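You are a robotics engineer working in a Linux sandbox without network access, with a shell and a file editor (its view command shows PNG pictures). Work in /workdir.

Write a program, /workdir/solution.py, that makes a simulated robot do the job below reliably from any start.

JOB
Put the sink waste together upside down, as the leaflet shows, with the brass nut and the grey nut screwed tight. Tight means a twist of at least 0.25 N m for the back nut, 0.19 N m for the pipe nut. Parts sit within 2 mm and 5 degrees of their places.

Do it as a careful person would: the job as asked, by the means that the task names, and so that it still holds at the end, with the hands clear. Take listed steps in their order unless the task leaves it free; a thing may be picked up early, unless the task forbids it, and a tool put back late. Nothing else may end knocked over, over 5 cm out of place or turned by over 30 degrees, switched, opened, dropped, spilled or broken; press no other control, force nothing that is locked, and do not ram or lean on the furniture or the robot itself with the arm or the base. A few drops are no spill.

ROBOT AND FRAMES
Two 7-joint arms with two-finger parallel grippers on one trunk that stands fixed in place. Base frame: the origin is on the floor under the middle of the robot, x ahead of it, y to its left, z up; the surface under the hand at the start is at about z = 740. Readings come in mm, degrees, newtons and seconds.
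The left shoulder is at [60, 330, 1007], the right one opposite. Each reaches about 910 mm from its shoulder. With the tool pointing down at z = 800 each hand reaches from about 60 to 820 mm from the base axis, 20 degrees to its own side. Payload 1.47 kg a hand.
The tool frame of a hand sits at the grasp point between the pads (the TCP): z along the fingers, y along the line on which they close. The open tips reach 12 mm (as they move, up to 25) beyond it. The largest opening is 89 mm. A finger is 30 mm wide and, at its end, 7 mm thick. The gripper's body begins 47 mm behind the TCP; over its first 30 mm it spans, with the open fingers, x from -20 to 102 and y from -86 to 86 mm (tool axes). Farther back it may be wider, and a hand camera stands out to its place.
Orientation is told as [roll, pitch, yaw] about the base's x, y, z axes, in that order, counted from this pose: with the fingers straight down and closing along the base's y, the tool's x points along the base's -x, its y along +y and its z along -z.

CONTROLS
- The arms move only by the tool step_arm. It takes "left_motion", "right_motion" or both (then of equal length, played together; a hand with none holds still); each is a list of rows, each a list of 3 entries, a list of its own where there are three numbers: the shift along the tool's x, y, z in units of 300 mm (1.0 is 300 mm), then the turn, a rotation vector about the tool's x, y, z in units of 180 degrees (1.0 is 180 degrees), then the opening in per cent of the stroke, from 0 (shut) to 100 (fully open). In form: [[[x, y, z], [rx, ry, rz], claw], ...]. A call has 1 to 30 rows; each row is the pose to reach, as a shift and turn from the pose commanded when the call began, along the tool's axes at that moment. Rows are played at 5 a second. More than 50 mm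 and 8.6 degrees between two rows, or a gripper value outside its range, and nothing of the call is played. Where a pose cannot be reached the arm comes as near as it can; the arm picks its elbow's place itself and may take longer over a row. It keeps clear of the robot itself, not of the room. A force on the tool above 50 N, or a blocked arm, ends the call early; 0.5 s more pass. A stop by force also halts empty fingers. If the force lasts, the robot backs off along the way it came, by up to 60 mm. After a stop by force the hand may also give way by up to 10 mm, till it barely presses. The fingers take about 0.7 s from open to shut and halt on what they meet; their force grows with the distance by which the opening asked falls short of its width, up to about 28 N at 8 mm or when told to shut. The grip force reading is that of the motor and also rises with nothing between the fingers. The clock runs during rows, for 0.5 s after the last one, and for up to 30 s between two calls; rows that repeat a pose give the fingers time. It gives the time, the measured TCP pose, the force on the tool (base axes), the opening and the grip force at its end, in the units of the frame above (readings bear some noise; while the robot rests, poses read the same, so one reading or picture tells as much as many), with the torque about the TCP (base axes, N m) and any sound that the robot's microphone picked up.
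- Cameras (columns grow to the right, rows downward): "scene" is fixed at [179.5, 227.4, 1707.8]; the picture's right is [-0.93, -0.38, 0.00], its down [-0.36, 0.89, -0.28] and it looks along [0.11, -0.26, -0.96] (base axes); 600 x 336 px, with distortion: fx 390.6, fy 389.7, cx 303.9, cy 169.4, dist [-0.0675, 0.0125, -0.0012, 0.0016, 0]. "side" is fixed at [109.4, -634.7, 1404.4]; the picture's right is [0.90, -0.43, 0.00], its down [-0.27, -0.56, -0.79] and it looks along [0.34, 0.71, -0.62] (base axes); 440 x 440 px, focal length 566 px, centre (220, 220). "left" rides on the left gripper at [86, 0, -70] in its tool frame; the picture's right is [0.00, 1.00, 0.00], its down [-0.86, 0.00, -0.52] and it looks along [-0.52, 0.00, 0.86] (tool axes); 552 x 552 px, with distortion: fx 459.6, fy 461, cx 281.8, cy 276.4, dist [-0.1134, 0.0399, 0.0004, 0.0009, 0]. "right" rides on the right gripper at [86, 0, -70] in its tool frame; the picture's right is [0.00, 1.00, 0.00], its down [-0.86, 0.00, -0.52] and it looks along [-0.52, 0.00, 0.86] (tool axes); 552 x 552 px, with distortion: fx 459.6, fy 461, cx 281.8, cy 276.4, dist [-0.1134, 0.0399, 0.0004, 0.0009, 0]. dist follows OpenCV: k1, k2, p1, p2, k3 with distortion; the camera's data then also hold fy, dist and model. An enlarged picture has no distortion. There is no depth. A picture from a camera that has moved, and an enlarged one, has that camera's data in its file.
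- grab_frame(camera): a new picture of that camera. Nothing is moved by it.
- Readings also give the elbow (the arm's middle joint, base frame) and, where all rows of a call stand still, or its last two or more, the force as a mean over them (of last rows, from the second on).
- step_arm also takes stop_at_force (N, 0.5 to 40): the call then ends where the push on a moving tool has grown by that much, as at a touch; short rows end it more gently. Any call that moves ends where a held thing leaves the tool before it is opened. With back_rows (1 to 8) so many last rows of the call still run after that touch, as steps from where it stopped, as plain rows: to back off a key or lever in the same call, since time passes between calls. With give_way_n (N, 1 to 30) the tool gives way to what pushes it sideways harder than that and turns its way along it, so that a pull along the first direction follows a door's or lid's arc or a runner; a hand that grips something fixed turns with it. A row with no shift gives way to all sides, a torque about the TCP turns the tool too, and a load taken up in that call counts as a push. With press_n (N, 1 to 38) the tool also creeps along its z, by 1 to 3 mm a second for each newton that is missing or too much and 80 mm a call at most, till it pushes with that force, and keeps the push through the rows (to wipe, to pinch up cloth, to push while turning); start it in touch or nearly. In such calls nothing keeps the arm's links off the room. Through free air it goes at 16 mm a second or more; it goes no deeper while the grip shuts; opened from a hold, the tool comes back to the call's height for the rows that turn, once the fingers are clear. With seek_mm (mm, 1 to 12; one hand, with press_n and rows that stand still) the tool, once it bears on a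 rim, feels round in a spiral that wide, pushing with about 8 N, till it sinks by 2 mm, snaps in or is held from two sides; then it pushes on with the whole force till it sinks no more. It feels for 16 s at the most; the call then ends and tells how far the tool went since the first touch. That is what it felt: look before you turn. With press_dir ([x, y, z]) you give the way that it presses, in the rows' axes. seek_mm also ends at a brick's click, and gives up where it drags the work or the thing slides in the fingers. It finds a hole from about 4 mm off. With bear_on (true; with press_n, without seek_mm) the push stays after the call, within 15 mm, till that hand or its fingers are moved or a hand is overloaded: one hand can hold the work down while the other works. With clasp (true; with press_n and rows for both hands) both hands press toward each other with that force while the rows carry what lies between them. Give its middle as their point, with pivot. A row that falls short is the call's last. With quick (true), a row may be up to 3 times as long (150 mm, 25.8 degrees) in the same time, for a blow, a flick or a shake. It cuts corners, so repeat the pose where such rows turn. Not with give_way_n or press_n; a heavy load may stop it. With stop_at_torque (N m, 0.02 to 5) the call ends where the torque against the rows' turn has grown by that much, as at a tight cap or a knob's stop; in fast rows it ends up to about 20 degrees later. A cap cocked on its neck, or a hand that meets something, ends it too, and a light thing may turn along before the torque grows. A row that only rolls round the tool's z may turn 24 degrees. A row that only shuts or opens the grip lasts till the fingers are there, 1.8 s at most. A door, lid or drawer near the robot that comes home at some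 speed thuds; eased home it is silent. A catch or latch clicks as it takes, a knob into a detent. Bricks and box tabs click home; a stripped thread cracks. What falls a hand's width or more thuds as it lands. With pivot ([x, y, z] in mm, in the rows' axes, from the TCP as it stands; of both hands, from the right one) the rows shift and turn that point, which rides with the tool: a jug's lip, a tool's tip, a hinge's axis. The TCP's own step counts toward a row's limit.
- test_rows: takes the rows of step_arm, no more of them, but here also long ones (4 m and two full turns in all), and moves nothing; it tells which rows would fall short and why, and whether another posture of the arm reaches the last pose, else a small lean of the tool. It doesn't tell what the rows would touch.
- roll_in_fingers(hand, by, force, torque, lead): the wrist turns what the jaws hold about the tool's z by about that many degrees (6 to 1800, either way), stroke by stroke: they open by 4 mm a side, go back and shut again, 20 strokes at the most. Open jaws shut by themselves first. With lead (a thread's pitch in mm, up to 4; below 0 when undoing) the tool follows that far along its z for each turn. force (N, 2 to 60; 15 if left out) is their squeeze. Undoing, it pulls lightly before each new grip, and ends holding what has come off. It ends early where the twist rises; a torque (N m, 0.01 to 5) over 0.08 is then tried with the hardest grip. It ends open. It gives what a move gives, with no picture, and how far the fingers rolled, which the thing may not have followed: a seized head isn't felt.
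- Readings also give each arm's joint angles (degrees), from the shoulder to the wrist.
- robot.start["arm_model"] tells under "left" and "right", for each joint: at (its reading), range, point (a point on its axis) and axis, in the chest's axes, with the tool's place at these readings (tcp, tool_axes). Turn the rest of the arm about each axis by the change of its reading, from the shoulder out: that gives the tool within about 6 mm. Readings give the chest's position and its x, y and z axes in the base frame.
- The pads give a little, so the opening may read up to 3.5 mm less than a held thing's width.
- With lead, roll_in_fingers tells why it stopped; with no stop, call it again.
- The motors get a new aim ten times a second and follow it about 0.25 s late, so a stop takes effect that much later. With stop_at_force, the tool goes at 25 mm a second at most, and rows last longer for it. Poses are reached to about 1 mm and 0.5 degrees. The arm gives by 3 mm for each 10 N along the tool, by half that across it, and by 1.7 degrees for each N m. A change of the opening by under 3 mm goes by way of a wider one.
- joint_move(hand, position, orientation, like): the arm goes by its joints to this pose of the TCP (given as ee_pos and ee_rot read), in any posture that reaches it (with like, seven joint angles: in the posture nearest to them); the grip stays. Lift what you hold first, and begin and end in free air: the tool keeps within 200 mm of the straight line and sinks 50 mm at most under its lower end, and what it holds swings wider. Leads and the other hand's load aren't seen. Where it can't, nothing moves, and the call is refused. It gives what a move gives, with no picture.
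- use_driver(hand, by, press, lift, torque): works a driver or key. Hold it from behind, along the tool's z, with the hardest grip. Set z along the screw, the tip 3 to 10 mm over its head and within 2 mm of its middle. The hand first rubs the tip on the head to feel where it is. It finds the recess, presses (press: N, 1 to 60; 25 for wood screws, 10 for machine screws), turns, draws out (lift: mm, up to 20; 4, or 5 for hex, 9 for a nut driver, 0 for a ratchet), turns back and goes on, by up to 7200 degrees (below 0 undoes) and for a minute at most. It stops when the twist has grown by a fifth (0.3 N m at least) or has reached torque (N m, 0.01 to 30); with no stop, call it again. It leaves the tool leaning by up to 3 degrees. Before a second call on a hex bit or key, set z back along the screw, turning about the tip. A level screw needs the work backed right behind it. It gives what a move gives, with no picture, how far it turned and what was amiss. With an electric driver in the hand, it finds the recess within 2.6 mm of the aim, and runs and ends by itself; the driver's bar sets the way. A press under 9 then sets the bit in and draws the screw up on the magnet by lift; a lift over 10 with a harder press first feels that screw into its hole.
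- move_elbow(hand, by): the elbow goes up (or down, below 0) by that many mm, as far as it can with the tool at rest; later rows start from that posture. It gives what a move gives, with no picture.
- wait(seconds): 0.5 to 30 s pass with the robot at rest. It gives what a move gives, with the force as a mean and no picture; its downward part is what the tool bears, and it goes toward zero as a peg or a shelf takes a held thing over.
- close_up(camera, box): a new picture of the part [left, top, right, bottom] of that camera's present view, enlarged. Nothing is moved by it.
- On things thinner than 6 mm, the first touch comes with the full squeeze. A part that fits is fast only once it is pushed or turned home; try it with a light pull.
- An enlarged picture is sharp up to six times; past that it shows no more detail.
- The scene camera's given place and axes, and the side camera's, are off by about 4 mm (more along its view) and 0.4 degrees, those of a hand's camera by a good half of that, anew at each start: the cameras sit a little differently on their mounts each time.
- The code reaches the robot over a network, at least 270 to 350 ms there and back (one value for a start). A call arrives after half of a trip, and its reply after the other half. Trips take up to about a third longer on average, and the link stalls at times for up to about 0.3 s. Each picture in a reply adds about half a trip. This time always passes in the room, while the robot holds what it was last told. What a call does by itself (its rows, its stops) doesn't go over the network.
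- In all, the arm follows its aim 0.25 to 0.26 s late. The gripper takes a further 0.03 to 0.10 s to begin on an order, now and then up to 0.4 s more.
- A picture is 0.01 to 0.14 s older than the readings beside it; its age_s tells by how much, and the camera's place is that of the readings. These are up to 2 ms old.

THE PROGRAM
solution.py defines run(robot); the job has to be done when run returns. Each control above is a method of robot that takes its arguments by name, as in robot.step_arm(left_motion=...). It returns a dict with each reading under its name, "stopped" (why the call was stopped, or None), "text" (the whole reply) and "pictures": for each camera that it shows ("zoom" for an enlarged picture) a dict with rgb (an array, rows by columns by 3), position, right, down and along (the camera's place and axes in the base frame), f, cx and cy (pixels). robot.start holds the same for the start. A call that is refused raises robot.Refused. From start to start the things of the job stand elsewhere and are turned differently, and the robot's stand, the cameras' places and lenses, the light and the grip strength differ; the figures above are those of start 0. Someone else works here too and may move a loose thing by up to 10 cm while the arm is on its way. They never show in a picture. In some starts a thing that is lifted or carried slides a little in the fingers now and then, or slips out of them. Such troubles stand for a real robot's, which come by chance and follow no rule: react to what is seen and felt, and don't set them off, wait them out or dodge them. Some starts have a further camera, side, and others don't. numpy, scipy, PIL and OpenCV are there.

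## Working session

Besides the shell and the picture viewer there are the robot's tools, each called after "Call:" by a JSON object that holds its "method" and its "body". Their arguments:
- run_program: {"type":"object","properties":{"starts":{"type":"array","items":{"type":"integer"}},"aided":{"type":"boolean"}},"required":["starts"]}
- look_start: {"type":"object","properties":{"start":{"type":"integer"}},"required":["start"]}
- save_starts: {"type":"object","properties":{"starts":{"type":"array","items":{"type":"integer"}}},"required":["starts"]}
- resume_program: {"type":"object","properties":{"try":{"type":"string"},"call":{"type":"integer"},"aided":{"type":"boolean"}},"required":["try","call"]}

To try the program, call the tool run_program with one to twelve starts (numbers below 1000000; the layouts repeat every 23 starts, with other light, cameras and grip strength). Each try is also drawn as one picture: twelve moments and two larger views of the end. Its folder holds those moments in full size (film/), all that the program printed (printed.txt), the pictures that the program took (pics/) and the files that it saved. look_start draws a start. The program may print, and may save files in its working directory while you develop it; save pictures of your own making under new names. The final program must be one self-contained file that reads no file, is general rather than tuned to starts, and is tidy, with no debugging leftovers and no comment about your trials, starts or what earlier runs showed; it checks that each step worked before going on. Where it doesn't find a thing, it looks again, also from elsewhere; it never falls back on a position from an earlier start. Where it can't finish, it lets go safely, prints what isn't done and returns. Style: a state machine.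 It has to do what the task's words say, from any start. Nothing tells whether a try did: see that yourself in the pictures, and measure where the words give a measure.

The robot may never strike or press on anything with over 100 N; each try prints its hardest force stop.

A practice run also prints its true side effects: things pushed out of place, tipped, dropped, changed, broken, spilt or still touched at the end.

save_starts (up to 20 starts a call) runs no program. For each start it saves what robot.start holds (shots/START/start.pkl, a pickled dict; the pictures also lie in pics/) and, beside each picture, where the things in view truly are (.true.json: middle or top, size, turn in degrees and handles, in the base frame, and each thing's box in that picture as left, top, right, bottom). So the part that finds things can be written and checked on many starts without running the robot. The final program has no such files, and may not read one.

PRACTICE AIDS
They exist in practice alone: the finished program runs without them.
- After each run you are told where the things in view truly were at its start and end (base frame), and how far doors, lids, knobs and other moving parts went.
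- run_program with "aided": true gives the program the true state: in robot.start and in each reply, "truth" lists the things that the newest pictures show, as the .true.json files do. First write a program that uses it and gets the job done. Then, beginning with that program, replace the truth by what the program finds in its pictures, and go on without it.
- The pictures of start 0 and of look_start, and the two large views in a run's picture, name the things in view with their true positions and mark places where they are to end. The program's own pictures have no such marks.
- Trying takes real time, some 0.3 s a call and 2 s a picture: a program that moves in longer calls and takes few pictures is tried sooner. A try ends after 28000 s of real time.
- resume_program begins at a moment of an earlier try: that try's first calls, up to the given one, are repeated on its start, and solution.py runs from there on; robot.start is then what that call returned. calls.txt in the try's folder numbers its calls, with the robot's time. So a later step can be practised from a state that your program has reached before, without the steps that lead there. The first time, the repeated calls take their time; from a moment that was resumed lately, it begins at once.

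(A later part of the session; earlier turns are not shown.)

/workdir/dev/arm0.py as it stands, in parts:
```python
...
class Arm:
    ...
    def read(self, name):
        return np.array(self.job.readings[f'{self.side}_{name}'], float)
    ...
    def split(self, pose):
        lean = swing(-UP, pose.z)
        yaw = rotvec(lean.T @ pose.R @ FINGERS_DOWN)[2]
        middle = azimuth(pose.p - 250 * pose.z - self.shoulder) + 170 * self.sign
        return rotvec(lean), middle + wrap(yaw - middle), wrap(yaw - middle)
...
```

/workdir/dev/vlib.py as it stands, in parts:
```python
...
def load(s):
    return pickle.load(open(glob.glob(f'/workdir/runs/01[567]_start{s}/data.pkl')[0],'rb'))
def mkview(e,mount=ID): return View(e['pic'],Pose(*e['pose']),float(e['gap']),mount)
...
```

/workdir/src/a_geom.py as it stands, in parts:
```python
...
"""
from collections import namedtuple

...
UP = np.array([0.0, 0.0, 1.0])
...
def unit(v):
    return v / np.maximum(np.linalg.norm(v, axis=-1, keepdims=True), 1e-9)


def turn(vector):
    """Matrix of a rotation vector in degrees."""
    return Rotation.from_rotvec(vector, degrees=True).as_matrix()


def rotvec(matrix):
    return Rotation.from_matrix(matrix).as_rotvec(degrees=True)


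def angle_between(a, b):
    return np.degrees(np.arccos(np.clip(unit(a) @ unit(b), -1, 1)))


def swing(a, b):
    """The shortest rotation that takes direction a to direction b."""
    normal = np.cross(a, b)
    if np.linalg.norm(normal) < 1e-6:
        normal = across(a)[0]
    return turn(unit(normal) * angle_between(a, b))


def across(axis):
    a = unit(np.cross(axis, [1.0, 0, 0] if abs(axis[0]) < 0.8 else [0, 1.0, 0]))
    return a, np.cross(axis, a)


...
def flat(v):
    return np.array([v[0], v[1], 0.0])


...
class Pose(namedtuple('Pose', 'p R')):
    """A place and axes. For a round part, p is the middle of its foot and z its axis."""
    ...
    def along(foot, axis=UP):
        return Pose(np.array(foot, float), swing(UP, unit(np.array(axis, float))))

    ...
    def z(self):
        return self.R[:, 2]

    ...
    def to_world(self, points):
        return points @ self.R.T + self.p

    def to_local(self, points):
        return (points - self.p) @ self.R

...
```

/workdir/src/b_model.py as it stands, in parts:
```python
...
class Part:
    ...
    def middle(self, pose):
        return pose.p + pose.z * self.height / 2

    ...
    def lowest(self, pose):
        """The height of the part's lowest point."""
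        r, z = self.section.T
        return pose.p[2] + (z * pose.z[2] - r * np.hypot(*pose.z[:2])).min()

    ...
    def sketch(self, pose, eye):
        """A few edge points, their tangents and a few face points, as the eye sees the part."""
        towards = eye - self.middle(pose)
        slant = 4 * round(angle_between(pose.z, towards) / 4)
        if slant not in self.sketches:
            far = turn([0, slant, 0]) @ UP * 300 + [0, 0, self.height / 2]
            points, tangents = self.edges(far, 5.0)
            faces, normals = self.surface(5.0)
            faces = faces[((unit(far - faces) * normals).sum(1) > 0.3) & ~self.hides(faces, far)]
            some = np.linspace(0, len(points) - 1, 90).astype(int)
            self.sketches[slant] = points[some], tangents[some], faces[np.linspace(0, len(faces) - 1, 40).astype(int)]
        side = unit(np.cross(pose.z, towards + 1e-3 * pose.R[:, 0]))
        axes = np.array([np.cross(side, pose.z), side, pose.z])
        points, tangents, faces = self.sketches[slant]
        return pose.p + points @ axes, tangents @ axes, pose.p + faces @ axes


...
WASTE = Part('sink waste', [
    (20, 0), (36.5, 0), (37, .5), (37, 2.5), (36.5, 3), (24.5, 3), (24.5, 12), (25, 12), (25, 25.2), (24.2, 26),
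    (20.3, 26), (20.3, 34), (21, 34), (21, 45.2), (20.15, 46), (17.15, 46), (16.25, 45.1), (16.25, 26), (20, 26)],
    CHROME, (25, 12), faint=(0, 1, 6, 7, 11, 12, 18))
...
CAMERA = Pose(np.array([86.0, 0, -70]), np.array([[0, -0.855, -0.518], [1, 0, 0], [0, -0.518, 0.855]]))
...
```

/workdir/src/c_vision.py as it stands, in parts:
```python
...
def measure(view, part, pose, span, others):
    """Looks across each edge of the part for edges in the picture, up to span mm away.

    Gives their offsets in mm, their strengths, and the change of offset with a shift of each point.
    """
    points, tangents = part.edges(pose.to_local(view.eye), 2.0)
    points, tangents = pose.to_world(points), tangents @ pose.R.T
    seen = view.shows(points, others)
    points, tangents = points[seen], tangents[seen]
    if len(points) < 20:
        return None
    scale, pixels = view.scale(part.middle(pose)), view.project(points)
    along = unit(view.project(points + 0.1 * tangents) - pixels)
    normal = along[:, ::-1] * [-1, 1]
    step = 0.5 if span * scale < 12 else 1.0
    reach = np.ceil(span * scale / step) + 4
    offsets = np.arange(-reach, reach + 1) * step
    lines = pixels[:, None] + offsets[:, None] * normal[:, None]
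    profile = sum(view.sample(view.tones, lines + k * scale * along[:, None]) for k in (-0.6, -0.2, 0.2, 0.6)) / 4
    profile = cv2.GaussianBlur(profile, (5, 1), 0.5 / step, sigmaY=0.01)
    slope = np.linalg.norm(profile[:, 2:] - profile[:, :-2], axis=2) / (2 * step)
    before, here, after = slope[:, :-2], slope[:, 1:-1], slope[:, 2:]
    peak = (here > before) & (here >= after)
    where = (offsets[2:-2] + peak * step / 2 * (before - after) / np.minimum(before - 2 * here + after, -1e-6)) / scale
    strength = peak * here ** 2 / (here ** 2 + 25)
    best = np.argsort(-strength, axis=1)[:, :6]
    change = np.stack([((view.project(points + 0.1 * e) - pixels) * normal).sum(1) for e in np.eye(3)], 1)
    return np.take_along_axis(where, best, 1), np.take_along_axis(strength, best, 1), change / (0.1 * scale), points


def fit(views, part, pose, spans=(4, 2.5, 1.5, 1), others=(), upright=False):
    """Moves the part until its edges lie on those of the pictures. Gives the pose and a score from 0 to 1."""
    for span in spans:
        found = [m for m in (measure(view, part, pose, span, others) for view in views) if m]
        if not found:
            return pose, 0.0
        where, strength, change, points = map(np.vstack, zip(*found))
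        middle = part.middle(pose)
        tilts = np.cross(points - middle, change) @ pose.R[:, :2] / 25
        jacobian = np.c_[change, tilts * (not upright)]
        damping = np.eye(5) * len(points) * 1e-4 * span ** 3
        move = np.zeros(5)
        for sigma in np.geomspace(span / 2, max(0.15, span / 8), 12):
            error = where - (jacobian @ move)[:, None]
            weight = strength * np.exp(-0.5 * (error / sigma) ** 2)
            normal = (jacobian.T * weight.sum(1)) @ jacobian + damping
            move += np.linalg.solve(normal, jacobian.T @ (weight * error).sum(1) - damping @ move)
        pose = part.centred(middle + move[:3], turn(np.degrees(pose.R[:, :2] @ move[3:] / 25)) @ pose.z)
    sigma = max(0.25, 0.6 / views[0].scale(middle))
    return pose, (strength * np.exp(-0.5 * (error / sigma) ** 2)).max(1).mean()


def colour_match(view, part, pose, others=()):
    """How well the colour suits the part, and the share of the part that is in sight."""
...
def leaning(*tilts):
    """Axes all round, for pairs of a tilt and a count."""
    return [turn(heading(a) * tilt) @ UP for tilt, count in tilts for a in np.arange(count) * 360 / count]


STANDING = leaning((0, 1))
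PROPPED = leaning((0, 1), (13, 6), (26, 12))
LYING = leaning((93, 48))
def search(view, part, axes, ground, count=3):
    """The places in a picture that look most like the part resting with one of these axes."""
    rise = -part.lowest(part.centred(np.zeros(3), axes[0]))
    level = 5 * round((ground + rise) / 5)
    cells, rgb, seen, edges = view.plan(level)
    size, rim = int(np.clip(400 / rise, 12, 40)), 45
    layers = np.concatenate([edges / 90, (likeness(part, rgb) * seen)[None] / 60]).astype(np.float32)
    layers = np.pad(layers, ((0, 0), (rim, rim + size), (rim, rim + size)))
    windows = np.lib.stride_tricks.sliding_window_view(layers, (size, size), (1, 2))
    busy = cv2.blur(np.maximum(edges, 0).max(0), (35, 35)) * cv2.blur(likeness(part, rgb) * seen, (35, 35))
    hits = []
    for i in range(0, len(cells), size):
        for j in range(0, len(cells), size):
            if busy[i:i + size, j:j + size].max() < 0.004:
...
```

```bash
cd /workdir; python3 - <<'EOF'
s=open('src/a_geom.py').read()
s=s.replace('''    """Matrix of a rotation vector in degrees."""
    return Rotation.from_rotvec(vector, degrees=True).as_matrix()
''','''    """Matrix of a rotation vector in degrees."""
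    return cv2.Rodrigues(np.radians(vector, dtype=float))[0]


def cross(a, b):
    return np.array([a[1] * b[2] - a[2] * b[1], a[2] * b[0] - a[0] * b[2], a[0] * b[1] - a[1] * b[0]])
''').replace("np.degrees(np.arccos(np.clip(unit(a) @ unit(b), -1, 1)))","math.degrees(math.atan2(math.hypot(*cross(a, b)), a @ b))")
s=s.replace('''    normal = np.cross(a, b)
    if np.linalg.norm(normal) < 1e-6:
        normal = across(a)[0]
    return turn(unit(normal) * angle_between(a, b))


def across(axis):
    a = unit(np.cross(axis, [1.0, 0, 0] if abs(axis[0]) < 0.8 else [0, 1.0, 0]))
    return a, np.cross(axis, a)
''','''    normal = cross(a, b) + 1e-9 * cross(a, [0.6, 0.8, 0])
    return turn(normal * angle_between(a, b) / max(math.hypot(*normal), 1e-15))
''').replace("from collections import","import math\nfrom collections import").replace("swing(UP, unit(np.array(axis, float)))","swing(UP, axis)")
open('src/a_geom.py','w').write(s)
s=open('src/b_model.py').read()
s=s.replace("np.cross(pose.z, towards","cross(pose.z, towards").replace("np.cross(side, pose.z)","cross(side, pose.z)")
open('src/b_model.py','w').write(s)
s=open('src/c_vision.py').read()
s=s.replace("np.clip(400 / rise, 12, 40)","np.clip(750 / rise, 16, 40)")
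s=s.replace("""    return np.take_along_axis(where, best, 1), np.take_along_axis(strength, best, 1), change / (0.1 * scale), points
""","""    sector = (np.round(np.arctan2(along[:, 1], along[:, 0]) * 6 / np.pi) % 6).astype(int)
    share = 1 / np.sqrt(np.bincount(sector)[sector] / len(sector))
    return (np.take_along_axis(where, best, 1), np.take_along_axis(strength, best, 1), change / (0.1 * scale),
            points, share / share.mean())
""").replace("where, strength, change, points = map(np.vstack, zip(*found))","where, strength, change, points, share = map(np.concatenate, zip(*found))")
s=s.replace("return pose, (strength * np.exp(-0.5 * (error / sigma) ** 2)).max(1).mean()","return pose, ((strength * np.exp(-0.5 * (error / sigma) ** 2)).max(1) * share).mean()")
s+='''def solve_mount(sightings):
    """The small shift and turn of a hand's camera that brings its sightings of one point together.

    Each sighting is a pose of the hand and the point as seen from there. Gives the correction,
    in the tool's frame, and the largest miss across the line of sight that is left.
    """
    rows, values = [np.c_[np.diag([0.02] * 3 + [10.0] * 3), np.zeros((6, 3))]], [np.zeros(6)]
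    for hand, point in sightings:
        sight = hand.to_local(point) - CAMERA.p
        weight = swing(UP, hand.R @ sight).T * [[1], [1], [0.08]]
        rows.append(weight @ np.c_[hand.R, hand.R @ np.cross(np.eye(3), sight).T, -np.eye(3)])
        values.append(-weight @ point)
    rows, values = np.vstack(rows), np.concatenate(values)
    x = np.linalg.lstsq(rows, values, rcond=None)[0]
    R = turn(np.degrees(x[3:6]))
    return Pose(CAMERA.p + x[:3] - R @ CAMERA.p, R), np.abs(rows @ x - values)[6:].max()


'''
open('src/c_vision.py','w').write(s)
EOF
cat > dev/t4.py <<'EOF'
exec(open('/workdir/dev/vlib.py').read())
from multiprocessing import Pool
cv2.setNumThreads(1)
np.set_printoptions(precision=2,suppress=True,linewidth=200)
def job(s):
    d,T=load(s); out={}; txt=''
    W=np.array(T['sink waste']['centre'],float)
    for side in ('left','right'):
        es=[d[f'cal_{side}{k}_zoom'] for k in range(6)]
        S=[];sc=[]
        for e in es:
            v=mkview(e)
            pose,score=max((fit([v],WASTE,q,upright=True) for q in search(v,WASTE,STANDING,748,2)),key=lambda r:r[1])
            S.append((v.hand,WASTE.middle(pose)));sc.append(score)
        m,miss=solve_mount(S)
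        vs=[mkview(e,m) for e in es]
        pose,score=fit(vs,WASTE,Pose.along(W-[0,0,23]),(2.5,1.5,1))
        single=np.array([fit([v],WASTE,pose,(1.5,1))[0].p-pose.p for v in vs])
        out[side]=tuple(m)
        txt+=f"{s} {side:5s} minsc {min(sc):.2f} miss {miss:.2f} d {m.to_world(CAMERA.p)-CAMERA.p} r {rotvec(m.R)} err {WASTE.middle(pose)-W} tilt {angle_between(pose.z,UP):.2f} sc {score:.2f} single max {np.abs(single).max(0)} mean z {single[:,2].mean():.2f}\n"
    return s,out,txt
if __name__=='__main__':
    with Pool(2) as P: R=P.map(job,range(46,69))
    print(''.join(r[2] for r in R))
    pickle.dump({r[0]:r[1] for r in R},open('/workdir/dev/mounts.pkl','wb'))
EOF
export OMP_NUM_THREADS=1; time python3 dev/t4.py
```

```text
46 left  minsc 0.69 miss 0.21 d [-1.38 -1.33  0.71] r [-0.26 -0.21  0.09] err [ 0.88  0.2  -0.35] tilt 0.08 sc 0.71 single max [0.29 0.32 0.68] mean z 0.20
46 right minsc 0.68 miss 0.11 d [-1.17  0.21  1.58] r [-0.03 -0.01  0.08] err [0.27 0.15 0.15] tilt 0.14 sc 0.70 single max [0.27 0.29 0.8 ] mean z 0.57
47 left  minsc 0.65 miss 0.10 d [-1.62  1.06  3.2 ] r [ 0.07 -0.02 -0.18] err [ 0.8   0.06 -0.31] tilt 0.03 sc 0.69 single max [0.13 0.23 0.54] mean z 0.13
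47 right minsc 0.72 miss 0.10 d [-1.14  0.54 -0.56] r [-0.23 -0.15  0.22] err [-0.06  0.12 -0.04] tilt 0.03 sc 0.74 single max [0.15 0.15 0.96] mean z 0.41
48 left  minsc 0.70 miss 0.28 d [ 1.69  2.4  -3.72] r [0.   0.05 0.17] err [-0.92  0.17  0.36] tilt 0.05 sc 0.71 single max [0.38 0.23 0.42] mean z 0.18
48 right minsc 0.70 miss 0.08 d [-2.35 -0.72  2.69] r [-0.18 -0.   -0.03] err [-0.14  0.37  0.31] tilt 0.13 sc 0.72 single max [0.08 0.16 0.48] mean z 0.28
49 left  minsc 0.71 miss 0.17 d [-0.43  1.42  3.42] r [0.06 0.13 0.16] err [-0.56  0.39 -0.14] tilt 0.18 sc 0.72 single max [0.43 0.43 0.48] mean z -0.15
49 right minsc 0.71 miss 0.05 d [-0.3   0.06 -0.33] r [-0.1   0.16  0.01] err [0.02 0.28 0.38] tilt 0.02 sc 0.73 single max [0.2  0.19 0.16] mean z -0.03
50 left  minsc 0.55 miss 0.13 d [-1.51 -0.07  0.25] r [-0.01  0.01 -0.03] err [-0.43 -0.27 -0.51] tilt 0.07 sc 0.66 single max [0.13 0.16 0.44] mean z 0.24
50 right minsc 0.64 miss 0.26 d [-1.22  1.02  1.17] r [ 0.34 -0.11 -0.18] err [0.06 0.31 0.35] tilt 0.10 sc 0.63 single max [0.39 0.26 0.67] mean z 0.39
51 left  minsc 0.70 miss 0.13 d [-1.99  0.3   0.78] r [-0.36  0.09  0.08] err [ 0.49 -0.71  0.19] tilt 0.05 sc 0.72 single max [0.35 0.18 0.39] mean z -0.18
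51 right minsc 0.71 miss 0.12 d [ 1.37  0.9  -1.38] r [ 0.07 -0.05  0.2 ] err [ 0.08 -0.18  0.55] tilt 0.01 sc 0.74 single max [0.14 0.18 0.41] mean z 0.12
52 left  minsc 0.71 miss 0.17 d [ 1.37 -0.69  1.7 ] r [-0.04 -0.03 -0.14] err [-0.46 -0.65 -0.01] tilt 0.06 sc 0.73 single max [0.23 0.14 0.22] mean z -0.03
52 right minsc 0.66 miss 0.08 d [-3.83  1.1   2.34] r [ 0.29  0.35 -0.17] err [ 0.09 -0.06 -0.11] tilt 0.05 sc 0.70 single max [0.16 0.1  0.45] mean z 0.13
53 left  minsc 0.64 miss 0.29 d [-3.03  0.54  0.07] r [-0.25 -0.1  -0.11] err [-0.94  0.48 -0.04] tilt 0.02 sc 0.63 single max [0.35 0.28 0.68] mean z 0.40
53 right minsc 0.73 miss 0.24 d [ 0.75  2.   -0.87] r [ 0.03 -0.2  -0.2 ] err [-0.37  0.29  0.2 ] tilt 0.11 sc 0.75 single max [0.38 0.28 0.43] mean z -0.13
54 left  minsc 0.64 miss 0.09 d [ 1.82 -3.01  0.02] r [-0.14 -0.33  0.09] err [ 0.81  0.43 -0.44] tilt 0.02 sc 0.66 single max [0.09 0.11 0.57] mean z 0.25
54 right minsc 0.74 miss 0.05 d [-0.96  2.3   1.81] r [-0.03  0.01 -0.03] err [ 0.28 -0.04  0.21] tilt 0.04 sc 0.77 single max [0.16 0.09 0.81] mean z 0.31
55 left  minsc 0.66 miss 0.19 d [ 0.87 -0.87 -2.52] r [ 0.   -0.15 -0.09] err [ 0.65 -0.12 -0.12] tilt 0.03 sc 0.70 single max [0.2  0.15 0.28] mean z 0.12
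55 right minsc 0.70 miss 0.14 d [ 2.31 -3.08 -5.29] r [-0.17 -0.12  0.1 ] err [-0.17  0.03  0.35] tilt 0.13 sc 0.72 single max [0.19 0.09 0.49] mean z 0.26
56 left  minsc 0.74 miss 0.07 d [-1.55 -0.09  2.6 ] r [0.3  0.26 0.  ] err [ 0.45 -0.76 -0.24] tilt 0.09 sc 0.76 single max [0.18 0.22 0.23] mean z -0.10
56 right minsc 0.72 miss 0.17 d [-2.73  2.39  0.31] r [0.05 0.12 0.04] err [ 0.04 -0.24  0.32] tilt 0.11 sc 0.74 single max [0.26 0.19 0.85] mean z 0.24
57 left  minsc 0.73 miss 0.27 d [-1.31 -0.1   0.16] r [0.13 0.19 0.13] err [-0.45  1.02  0.17] tilt 0.10 sc 0.73 single max [0.32 0.15 0.52] mean z 0.20
57 right minsc 0.68 miss 0.14 d [1.58 3.08 0.53] r [-0.03  0.14  0.02] err [-0.3   0.26  0.23] tilt 0.09 sc 0.71 single max [0.31 0.17 0.66] mean z 0.37
58 left  minsc 0.68 miss 0.20 d [ 3.19 -1.7  -0.71] r [-0.2  -0.14  0.28] err [0.05 1.11 0.13] tilt 0.06 sc 0.68 single max [0.2  0.13 0.58] mean z 0.41
58 right minsc 0.64 miss 0.10 d [-3.07  1.06  5.56] r [ 0.21 -0.21 -0.13] err [-0.02  0.32  0.36] tilt 0.09 sc 0.67 single max [0.25 0.21 0.91] mean z 0.41
59 left  minsc 0.74 miss 0.08 d [ 2.46 -0.55 -0.75] r [-0.09  0.15  0.26] err [ 0.15 -0.66 -0.33] tilt 0.13 sc 0.77 single max [0.44 0.38 0.41] mean z -0.21
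59 right minsc 0.66 miss 0.10 d [-0.1  -1.87 -1.36] r [-0.09 -0.31 -0.06] err [ 0.25 -0.01  0.1 ] tilt 0.04 sc 0.70 single max [0.22 0.26 0.31] mean z -0.04
60 left  minsc 0.67 miss 0.10 d [ 1.3   1.13 -4.36] r [0.02 0.24 0.08] err [-0.28  0.72 -0.26] tilt 0.11 sc 0.69 single max [0.24 0.2  0.53] mean z 0.12
60 right minsc 0.70 miss 0.23 d [-0.35  2.15 -0.05] r [ 0.07 -0.03 -0.04] err [ 0.15  0.09 -0.09] tilt 0.08 sc 0.70 single max [0.32 0.25 0.46] mean z 0.01
61 left  minsc 0.69 miss 0.12 d [ 0.24  0.65 -1.36] r [-0.14 -0.21  0.2 ] err [ 1.07  0.38 -0.18] tilt 0.11 sc 0.71 single max [0.18 0.12 0.23] mean z 0.09
61 right minsc 0.65 miss 0.12 d [ 2.19 -0.94 -3.44] r [ 0.12 -0.07  0.15] err [ 0.4  -0.    0.23] tilt 0.04 sc 0.68 single max [0.24 0.19 0.62] mean z 0.31
62 left  minsc 0.71 miss 0.14 d [-1.39  1.24  2.76] r [0.17 0.35 0.09] err [-0.19 -0.64 -0.35] tilt 0.00 sc 0.72 single max [0.14 0.16 0.19] mean z 0.09
62 right minsc 0.72 miss 0.16 d [ 3.64 -0.89  1.64] r [ 0.23 -0.06  0.09] err [-0.12  0.05  0.47] tilt 0.09 sc 0.71 single max [0.51 0.35 0.33] mean z -0.20
63 left  minsc 0.74 miss 0.12 d [-0.81 -0.87  1.6 ] r [-0.   -0.06 -0.13] err [-0.18  0.54 -0.06] tilt 0.02 sc 0.74 single max [0.39 0.11 0.85] mean z 0.46
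63 right minsc 0.70 miss 0.13 d [-3.01 -2.49  2.04] r [ 0.01 -0.02  0.07] err [-0.34 -0.09  0.56] tilt 0.06 sc 0.71 single max [0.19 0.22 0.33] mean z 0.03
64 left  minsc 0.71 miss 0.12 d [-3.04 -1.21  4.82] r [-0.01  0.2   0.11] err [-0.64 -0.05 -0.22] tilt 0.08 sc 0.74 single max [0.16 0.16 0.59] mean z 0.33
64 right minsc 0.77 miss 0.12 d [ 2.02  0.33 -4.15] r [ 0.04 -0.26 -0.05] err [0.04 0.06 0.72] tilt 0.04 sc 0.77 single max [0.16 0.17 0.98] mean z 0.39
65 left  minsc 0.69 miss 0.17 d [-1.5  -0.29 -1.13] r [ 0.05 -0.12 -0.03] err [ 0.22  0.16 -0.26] tilt 0.08 sc 0.71 single max [0.24 0.12 0.51] mean z 0.24
65 right minsc 0.71 miss 0.20 d [ 0.04  0.26 -0.99] r [ 0.1   0.14 -0.09] err [-0.35 -0.07  0.41] tilt 0.07 sc 0.72 single max [0.2  0.27 0.39] mean z -0.14
66 left  minsc 0.73 miss 0.19 d [ 0.69 -1.19  1.46] r [ 0.3  -0.2   0.06] err [-1.03  0.69  0.13] tilt 0.11 sc 0.73 single max [0.28 0.21 0.54] mean z 0.20
66 right minsc 0.68 miss 0.17 d [-3.46 -0.1   0.11] r [ 0.02  0.27 -0.52] err [-0.5   0.41  0.63] tilt 0.16 sc 0.73 single max [0.23 0.19 0.37] mean z -0.01
67 left  minsc 0.70 miss 0.06 d [-3.01 -0.04  2.13] r [ 0.34 -0.01  0.04] err [-0.88 -0.28  0.3 ] tilt 0.02 sc 0.72 single max [0.19 0.16 0.32] mean z -0.08
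67 right minsc 0.68 miss 0.08 d [0.13 1.1  0.01] r [-0.03  0.07  0.01] err [-0.48 -0.25  0.85] tilt 0.18 sc 0.69 single max [0.56 0.4  0.76] mean z -0.44
68 left  minsc 0.68 miss 0.18 d [-3.77 -0.54  0.33] r [-0.18 -0.06 -0.22] err [ 0.25 -0.16 -0.17] tilt 0.07 sc 0.66 single max [0.34 0.16 0.72] mean z 0.48
68 right minsc 0.66 miss 0.17 d [ 2.68  2.62 -2.75] r [-0.26 -0.09  0.15] err [-0.29 -0.03  0.57] tilt 0.01 sc 0.69 single max [0.34 0.34 0.41] mean z -0.15

real	1m41.423s
user	3m2.360s
sys	0m3.842s
```

```bash
cd /workdir; cat >> src/c_vision.py <<'EOF'
Sighting = namedtuple('Sighting', 'pose score')


def judge(views, part, pose, spans=(2.5, 1.5, 1), others=(), upright=False):
    """Fits the part in the pictures that show most of it; the score is for edges and colour together."""
    colours = [(view, *colour_match(view, part, pose, others)) for view in views]
    views = [view for view, _, share in colours if share > 0.55]
    if not views:
        return Sighting(pose, 0.0)
    pose, score = fit(views, part, pose, spans, others, upright)
    return Sighting(pose, score * min(1.0, np.mean([colour_match(view, part, pose, others)[0] for view in views]) / 0.5))


def best(sightings):
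    return max(sightings, key=lambda sighting: sighting.score)


def refine(views, part, pose, others=()):
    """Tries other tilts about the part's upper end, since a wrong tilt can fit its top rim."""
    if part is WASTE:
        return judge(views, part, pose, others=others, upright=True)
    level = abs(pose.z[2]) < 0.6
    rest = unit(flat(pose.z)) if level else UP * np.sign(pose.z[2])
    pivot = part.height * (0.5 if level else pose.z[2] > 0)
    axes = [pose.z, rest] + [swing(UP, rest) @ axis for axis in leaning((5 if part is PIPE else 18, 6))]
    tries = [judge(views, part, Pose.along(pose.p + (pose.z - axis) * pivot, axis), (3, 2), others) for axis in axes]
    tries.sort(key=lambda sighting: -sighting.score)
    return best(judge(views, part, sighting.pose, (2, 1.5, 1), others) for sighting in tries[:3])


def find(views, part, rests, ground, allowed):
    """The best sighting of a part that rests in one of these ways, at a place that allowed accepts."""
    guesses = []
    for view in views:
        for axes in rests:
            guesses += [judge([view], part, pose, (3, 2), upright=part is WASTE)
                        for pose in search(view, part, axes, ground) if allowed(part, pose)]
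    guesses.sort(key=lambda sighting: -sighting.score)
    tried, found = [], [Sighting(None, 0.0)]
    for guess in guesses:
        middle = part.middle(guess.pose)
        if guess.score < 0.15 or len(tried) == 4 or best(found).score > 0.62:
            break
        if all(np.linalg.norm(middle - at) > 12 or axis @ guess.pose.z < 0.5 for at, axis in tried):
            tried.append((middle, guess.pose.z))
            sighting = refine(views, part, guess.pose)
            if allowed(part, sighting.pose):
                found.append(sighting)
    return best(found)


EOF
cat > dev/t5.py <<'EOF'
exec(open('/workdir/dev/vlib.py').read())
from multiprocessing import Pool
cv2.setNumThreads(1)
np.set_printoptions(precision=2,suppress=True,linewidth=200)
M=pickle.load(open('/workdir/dev/mounts.pkl','rb'))
def job(s):
    d,T=load(s); out=[]
    vs=[mkview(d[k],Pose(*M[s][d[k]['side']])) for k in sys.argv[1].split(',')]
    W=np.array(T['sink waste']['centre'],float)
    for p in PARTS:
        t0=time.time()
        t=T[p.name]; c=np.array(t['centre'],float)
        fam=[STANDING] if p is WASTE else [STANDING,LYING] if p is PIPE else [PROPPED]
        ok=lambda part,pose: 734<part.lowest(pose)<762 and (part is WASTE or np.linalg.norm((part.middle(pose)-W)[:2])>50)
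        r=find(vs,p,fam,746,ok); dt=time.time()-t0
        f=find(vs,p,fam,746,lambda part,pose: ok(part,pose) and np.linalg.norm(part.middle(pose)-c)>45)
        out.append((s,p.name,r.score,np.linalg.norm(p.middle(r.pose)-c) if r.pose else 99,abs(angle_between(r.pose.z,UP)-t['tilt']) if r.pose else 99,f.score,(p.middle(f.pose)-W,f.pose.z) if f.pose else None,dt))
    return out
if __name__=='__main__':
    with Pool(2) as P: R=sum(P.map(job,range(46,69)),[])
    for p in PARTS:
        rs=[r for r in R if r[1]==p.name]; A=np.array([r[2:6]+r[7:] for r in rs])
        print(p.name,'score',np.percentile(A[:,0],[0,10,50]),'err',np.percentile(A[:,1],[50,90,100]),'tilt',np.percentile(A[:,2],[50,90,100]),'false',np.percentile(A[:,3],[50,90,100]),'t %.1f'%A[:,4].mean())
        for r in rs:
            if r[2]<0.48 or r[3]>3 or r[4]>4 or r[5]>0.42: print('     ',r[0],np.array(r[2:6]),r[6])
EOF
export OMP_NUM_THREADS=1; time python3 dev/t5.py survey_left,survey_right,high_left,high_right
```

```text
Still running in the background as job /tmp/bash_jobs.1000/e414dfca6e71 (pid 2956).
```

```bash
cat /tmp/bash_jobs.1000/e414dfca6e71/stdout | tail -80; cat /tmp/bash_jobs.1000/e414dfca6e71/stderr | tail; cd /workdir; ls -la . src dev; wc src/*
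```

```text
sink waste score [0.38 0.46 0.49] err [1.09 1.52 2.91] tilt [0. 0. 0.] false [0.28 0.4  0.46] t 3.7
      47 [0.46 0.53 0.   0.23] (array([  13.63, -101.9 ,   -5.79]), array([0., 0., 1.]))
      50 [0.38 2.91 0.   0.23] (array([  86.75, -189.56,   -3.88]), array([0., 0., 1.]))
      52 [0.46 0.96 0.   0.38] (array([ 230.06, -131.83,   -2.23]), array([0., 0., 1.]))
      55 [0.47 1.09 0.   0.23] (array([  76.69, -206.16,   -2.28]), array([0., 0., 1.]))
      57 [0.47 1.41 0.   0.4 ] (array([ 223.56, -151.93,   -2.14]), array([0., 0., 1.]))
      62 [0.52 0.88 0.   0.46] (array([ 208.96, -146.58,   -0.11]), array([0., 0., 1.]))
      67 [0.47 1.09 0.   0.25] (array([ 47.08, 184.31,  -0.49]), array([0., 0., 1.]))
      68 [0.43 1.4  0.   0.33] (array([ 195.73, -114.89,    0.42]), array([0., 0., 1.]))
rubber washer score [0.6  0.67 0.71] err [1.31 1.62 2.13] tilt [1.49 2.98 3.88] false [0.   0.19 0.27] t 5.3
fibre washer score [0.6  0.65 0.67] err [1.33 1.92 2.  ] tilt [0.97 1.9  2.5 ] false [0. 0. 0.] t 1.8
back nut score [0.49 0.54 0.61] err [1.38 2.41 3.18] tilt [1.01 1.97 2.41] false [0.   0.55 0.62] t 5.5
      46 [0.65 1.78 0.99 0.48] (array([ 230.11, -121.77,  -19.52]), array([ 0.27, -0.1 ,  0.96]))
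      48 [0.67 2.22 0.85 0.55] (array([ 266.92, -131.25,  -18.65]), array([-0.14,  0.19,  0.97]))
      53 [0.58 3.18 0.84 0.44] (array([ 204.4 , -140.06,  -17.33]), array([ 0.26, -0.13,  0.96]))
      56 [0.66 2.72 0.95 0.54] (array([ 206.35, -144.27,  -18.87]), array([-0.08, -0.03,  1.  ]))
      57 [0.62 1.11 1.35 0.61] (array([ 245.15, -142.58,  -14.5 ]), array([-0.34, -0.11,  0.93]))
      62 [0.62 1.21 1.62 0.62] (array([ 226.82, -143.27,  -18.2 ]), array([-0.01,  0.02,  1.  ]))
collar seal score [0.   0.45 0.62] err [ 1.36  4.43 99.  ] tilt [ 1.29  2.87 99.  ] false [0.   0.   0.21] t 2.4
      48 [0.69 4.52 0.34 0.19] (array([315.57, 129.85, -17.17]), array([0.47, 0.15, 0.87]))
      55 [0.64 4.05 2.27 0.  ] None
      57 [0.44 2.06 0.31 0.  ] None
      60 [0.39 9.19 3.27 0.  ] None
      61 [ 0. 99. 99.  0.] None
tail pipe score [0.45 0.54 0.62] err [  1.84   3.1  399.67] tilt [0.33 0.67 3.9 ] false [0.4  0.48 0.55] t 13.6
      46 [0.64 1.44 0.24 0.43] (array([-154.32, -108.09,   -1.52]), array([0.02, 1.  , 0.04]))
      48 [0.66 2.64 0.43 0.45] (array([261.85, 167.16,  -4.51]), array([ 0.17, -0.98,  0.02]))
      53 [  0.49 399.67   3.9    0.49] (array([ 226.13, -185.1 ,   -6.2 ]), array([ 0.03,  1.  , -0.  ]))
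      55 [0.63 0.79 0.41 0.55] (array([-152.77,  177.74,    0.25]), array([ 0.01, -1.  ,  0.01]))
      56 [0.66 3.17 1.37 0.49] (array([-154.98,  -98.28,   -2.87]), array([0.04, 1.  , 0.07]))
      59 [0.66 0.42 0.45 0.44] (array([-152.91, -129.89,    1.23]), array([0., 1., 0.]))
      60 [0.56 1.14 0.44 0.46] (array([-153.18,  174.37,    0.59]), array([ 0.02, -1.  ,  0.05]))
      63 [0.53 1.14 0.22 0.44] (array([209.03,  28.73,  -7.95]), array([-0.04,  1.  ,  0.07]))
      64 [0.71 3.21 0.05 0.22] (array([-156.29,  155.24,   -6.21]), array([-0.04,  1.  , -0.08]))
      68 [0.45 1.14 0.35 0.4 ] (array([ 219.39, -170.99,   -3.95]), array([0.05, 1.  , 0.03]))
pipe nut score [0.29 0.46 0.62] err [  1.86 140.53 233.42] tilt [ 0.79  7.73 13.48] false [0.4  0.54 0.63] t 6.7
      47 [0.46 2.4  1.92 0.45] (array([  17.35, -101.26,   -3.68]), array([-0.29, -0.11,  0.95]))
      48 [0.62 1.86 0.16 0.55] (array([ -21.99, -137.18,  -12.89]), array([ 0.07, -0.04,  1.  ]))
      50 [0.56 2.27 0.93 0.5 ] (array([  89.24, -192.35,   -9.18]), array([-0.14,  0.11,  0.98]))
      51 [0.67 1.6  0.15 0.55] (array([  35.66, -175.08,  -13.52]), array([0.02, 0.01, 1.  ]))
      52 [0.57 2.65 0.78 0.47] (array([  12.32, -198.02,  -11.65]), array([0.03, 0.19, 0.98]))
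      53 [0.73 2.93 0.28 0.48] (array([  92.31, -201.26,  -12.88]), array([-0.17, -0.1 ,  0.98]))
      55 [  0.4  186.22   7.85   0.4 ] (array([  73.89, -212.74,  -11.51]), array([-0.28,  0.31,  0.91]))
      56 [0.65 1.19 0.93 0.63] (array([  -5.13, -192.78,  -10.96]), array([0.04, 0.01, 1.  ]))
      57 [0.63 1.74 5.6  0.26] (array([ 106.17, -209.14,  -11.21]), array([-0.22,  0.11,  0.97]))
      61 [  0.29 233.42  12.83   0.29] (array([  80.82, -156.38,   -8.92]), array([-0.21,  0.07,  0.98]))
      62 [0.68 1.63 0.64 0.44] (array([  78.67, -195.5 ,  -14.05]), array([-0.36,  0.23,  0.91]))
      65 [  0.46 174.92  13.48   0.46] (array([-36.17,  91.31, -15.58]), array([0.05, 0.03, 1.  ]))
      67 [0.66 2.63 7.24 0.42] (array([  56.55, -202.08,  -12.  ]), array([-0.39,  0.23,  0.89]))
trap nut score [0.42 0.52 0.6 ] err [2.03 3.17 3.92] tilt [ 1.03  1.97 12.31] false [0.26 0.42 0.52] t 5.3
      48 [0.63 3.04 0.93 0.25] (array([-145.87, -196.59,  -14.86]), array([0.14, 0.13, 0.98]))
      53 [0.65 1.59 0.76 0.47] (array([ 203.95, -140.65,  -19.83]), array([-0.27, -0.08,  0.96]))
      56 [0.66 3.92 1.   0.42] (array([ 210.09, -141.34,  -20.76]), array([-0.22, -0.11,  0.97]))
      59 [ 0.42  2.41 12.31  0.19] (array([-146.33,   49.21,  -18.63]), array([0.27, 0.17, 0.95]))
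      60 [0.6  1.67 1.96 0.42] (array([ 220.93, -129.6 ,  -13.39]), array([-0.23, -0.07,  0.97]))
      65 [0.59 0.96 1.97 0.52] (array([ 206.05, -146.24,  -16.2 ]), array([-0.33,  0.08,  0.94]))
      67 [0.59 3.47 2.29 0.29] (array([ -94.23, -178.53,   -7.76]), array([0.14, 0.01, 0.99]))
      68 [0.57 3.2  1.49 0.39] (array([ 191.25, -121.26,  -16.03]), array([ 0.28, -0.14,  0.95]))
cone seal score [0.51 0.61 0.76] err [1.38 2.06 4.85] tilt [0.95 1.49 1.77] false [0.   0.28 0.34] t 2.6
      62 [0.51 4.85 1.31 0.27] (array([ 219.09, -141.96,  -15.88]), array([-0.3 ,  0.06,  0.95]))

real	15m45.672s
user	29m18.711s
sys	0m4.197s
.:
total 44
drwxr-xr-x  9 agent agent 4096 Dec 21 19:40 .
drwxr-xr-x 22 root  root  4096 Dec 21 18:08 ..
drwxr-xr-x  2 agent agent 4096 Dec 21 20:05 dev
drwxr-xr-x  2 agent agent 4096 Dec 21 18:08 pics
drwxr-xr-x 39 agent agent 4096 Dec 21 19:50 runs
drwxr-xr-x 42 agent agent 4096 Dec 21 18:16 shots
-rw-r--r--  1 agent agent 7666 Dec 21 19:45 solution.py
drwxr-xr-x  2 agent agent 4096 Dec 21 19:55 src
drwxr-xr-x  3 agent agent 4096 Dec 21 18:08 start0
drwxr-xr-x  3 agent agent 4096 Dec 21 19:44 view

dev:
total 116
drwxr-xr-x 2 agent agent 4096 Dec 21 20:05 .
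drwxr-xr-x 9 agent agent 4096 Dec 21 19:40 ..
-rw-r--r-- 1 agent agent 2874 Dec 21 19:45 arm0.py
-rw-r--r-- 1 agent agent 2297 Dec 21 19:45 collect.py
-rw-r--r-- 1 agent agent  243 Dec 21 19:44 dump.py
-rw-r--r-- 1 agent agent 1125 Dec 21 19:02 e1.py
-rw-r--r-- 1 agent agent 2064 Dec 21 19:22 e2.py
-rw-r--r-- 1 agent agent 3103 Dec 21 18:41 explib.py
-rw-r--r-- 1 agent agent  649 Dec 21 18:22 grid.py
-rw-r--r-- 1 agent agent  942 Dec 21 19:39 lay.py
-rw-r--r-- 1 agent agent  504 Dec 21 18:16 list.py
-rw-r--r-- 1 agent agent  627 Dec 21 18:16 mont.py
-rw-r--r-- 1 agent agent  601 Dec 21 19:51 mont2.py
-rw-r--r-- 1 agent agent 8245 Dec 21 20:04 mounts.pkl
-rw-r--r-- 1 agent agent 1520 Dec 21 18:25 prof.py
-rw-r--r-- 1 agent agent 1049 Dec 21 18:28 rect.py
-rw-r--r-- 1 agent agent  945 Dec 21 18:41 t0.py
-rw-r--r-- 1 agent agent  643 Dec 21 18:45 t1.py
-rw-r--r-- 1 agent agent 2131 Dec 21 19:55 t2.py
-rw-r--r-- 1 agent agent 1194 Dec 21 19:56 t3.py
-rw-r--r-- 1 agent agent 1075 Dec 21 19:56 t3r.py
-rw-r--r-- 1 agent agent 1300 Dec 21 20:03 t4.py
-rw-r--r-- 1 agent agent 1574 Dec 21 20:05 t5.py
-rw-r--r-- 1 agent agent 8545 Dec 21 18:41 vis0.py
-rw-r--r-- 1 agent agent 1438 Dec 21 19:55 vlib.py

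src:
total 36
drwxr-xr-x 2 agent agent  4096 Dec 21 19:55 .
drwxr-xr-x 9 agent agent  4096 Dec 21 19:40 ..
-rw-r--r-- 1 agent agent  2459 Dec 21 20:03 a_geom.py
-rw-r--r-- 1 agent agent  8006 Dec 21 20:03 b_model.py
-rw-r--r-- 1 agent agent 13653 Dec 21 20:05 c_vision.py
   96   304  2459 src/a_geom.py
  154  1115  8006 src/b_model.py
  264  1805 13653 src/c_vision.py
  514  3224 24118 total
```

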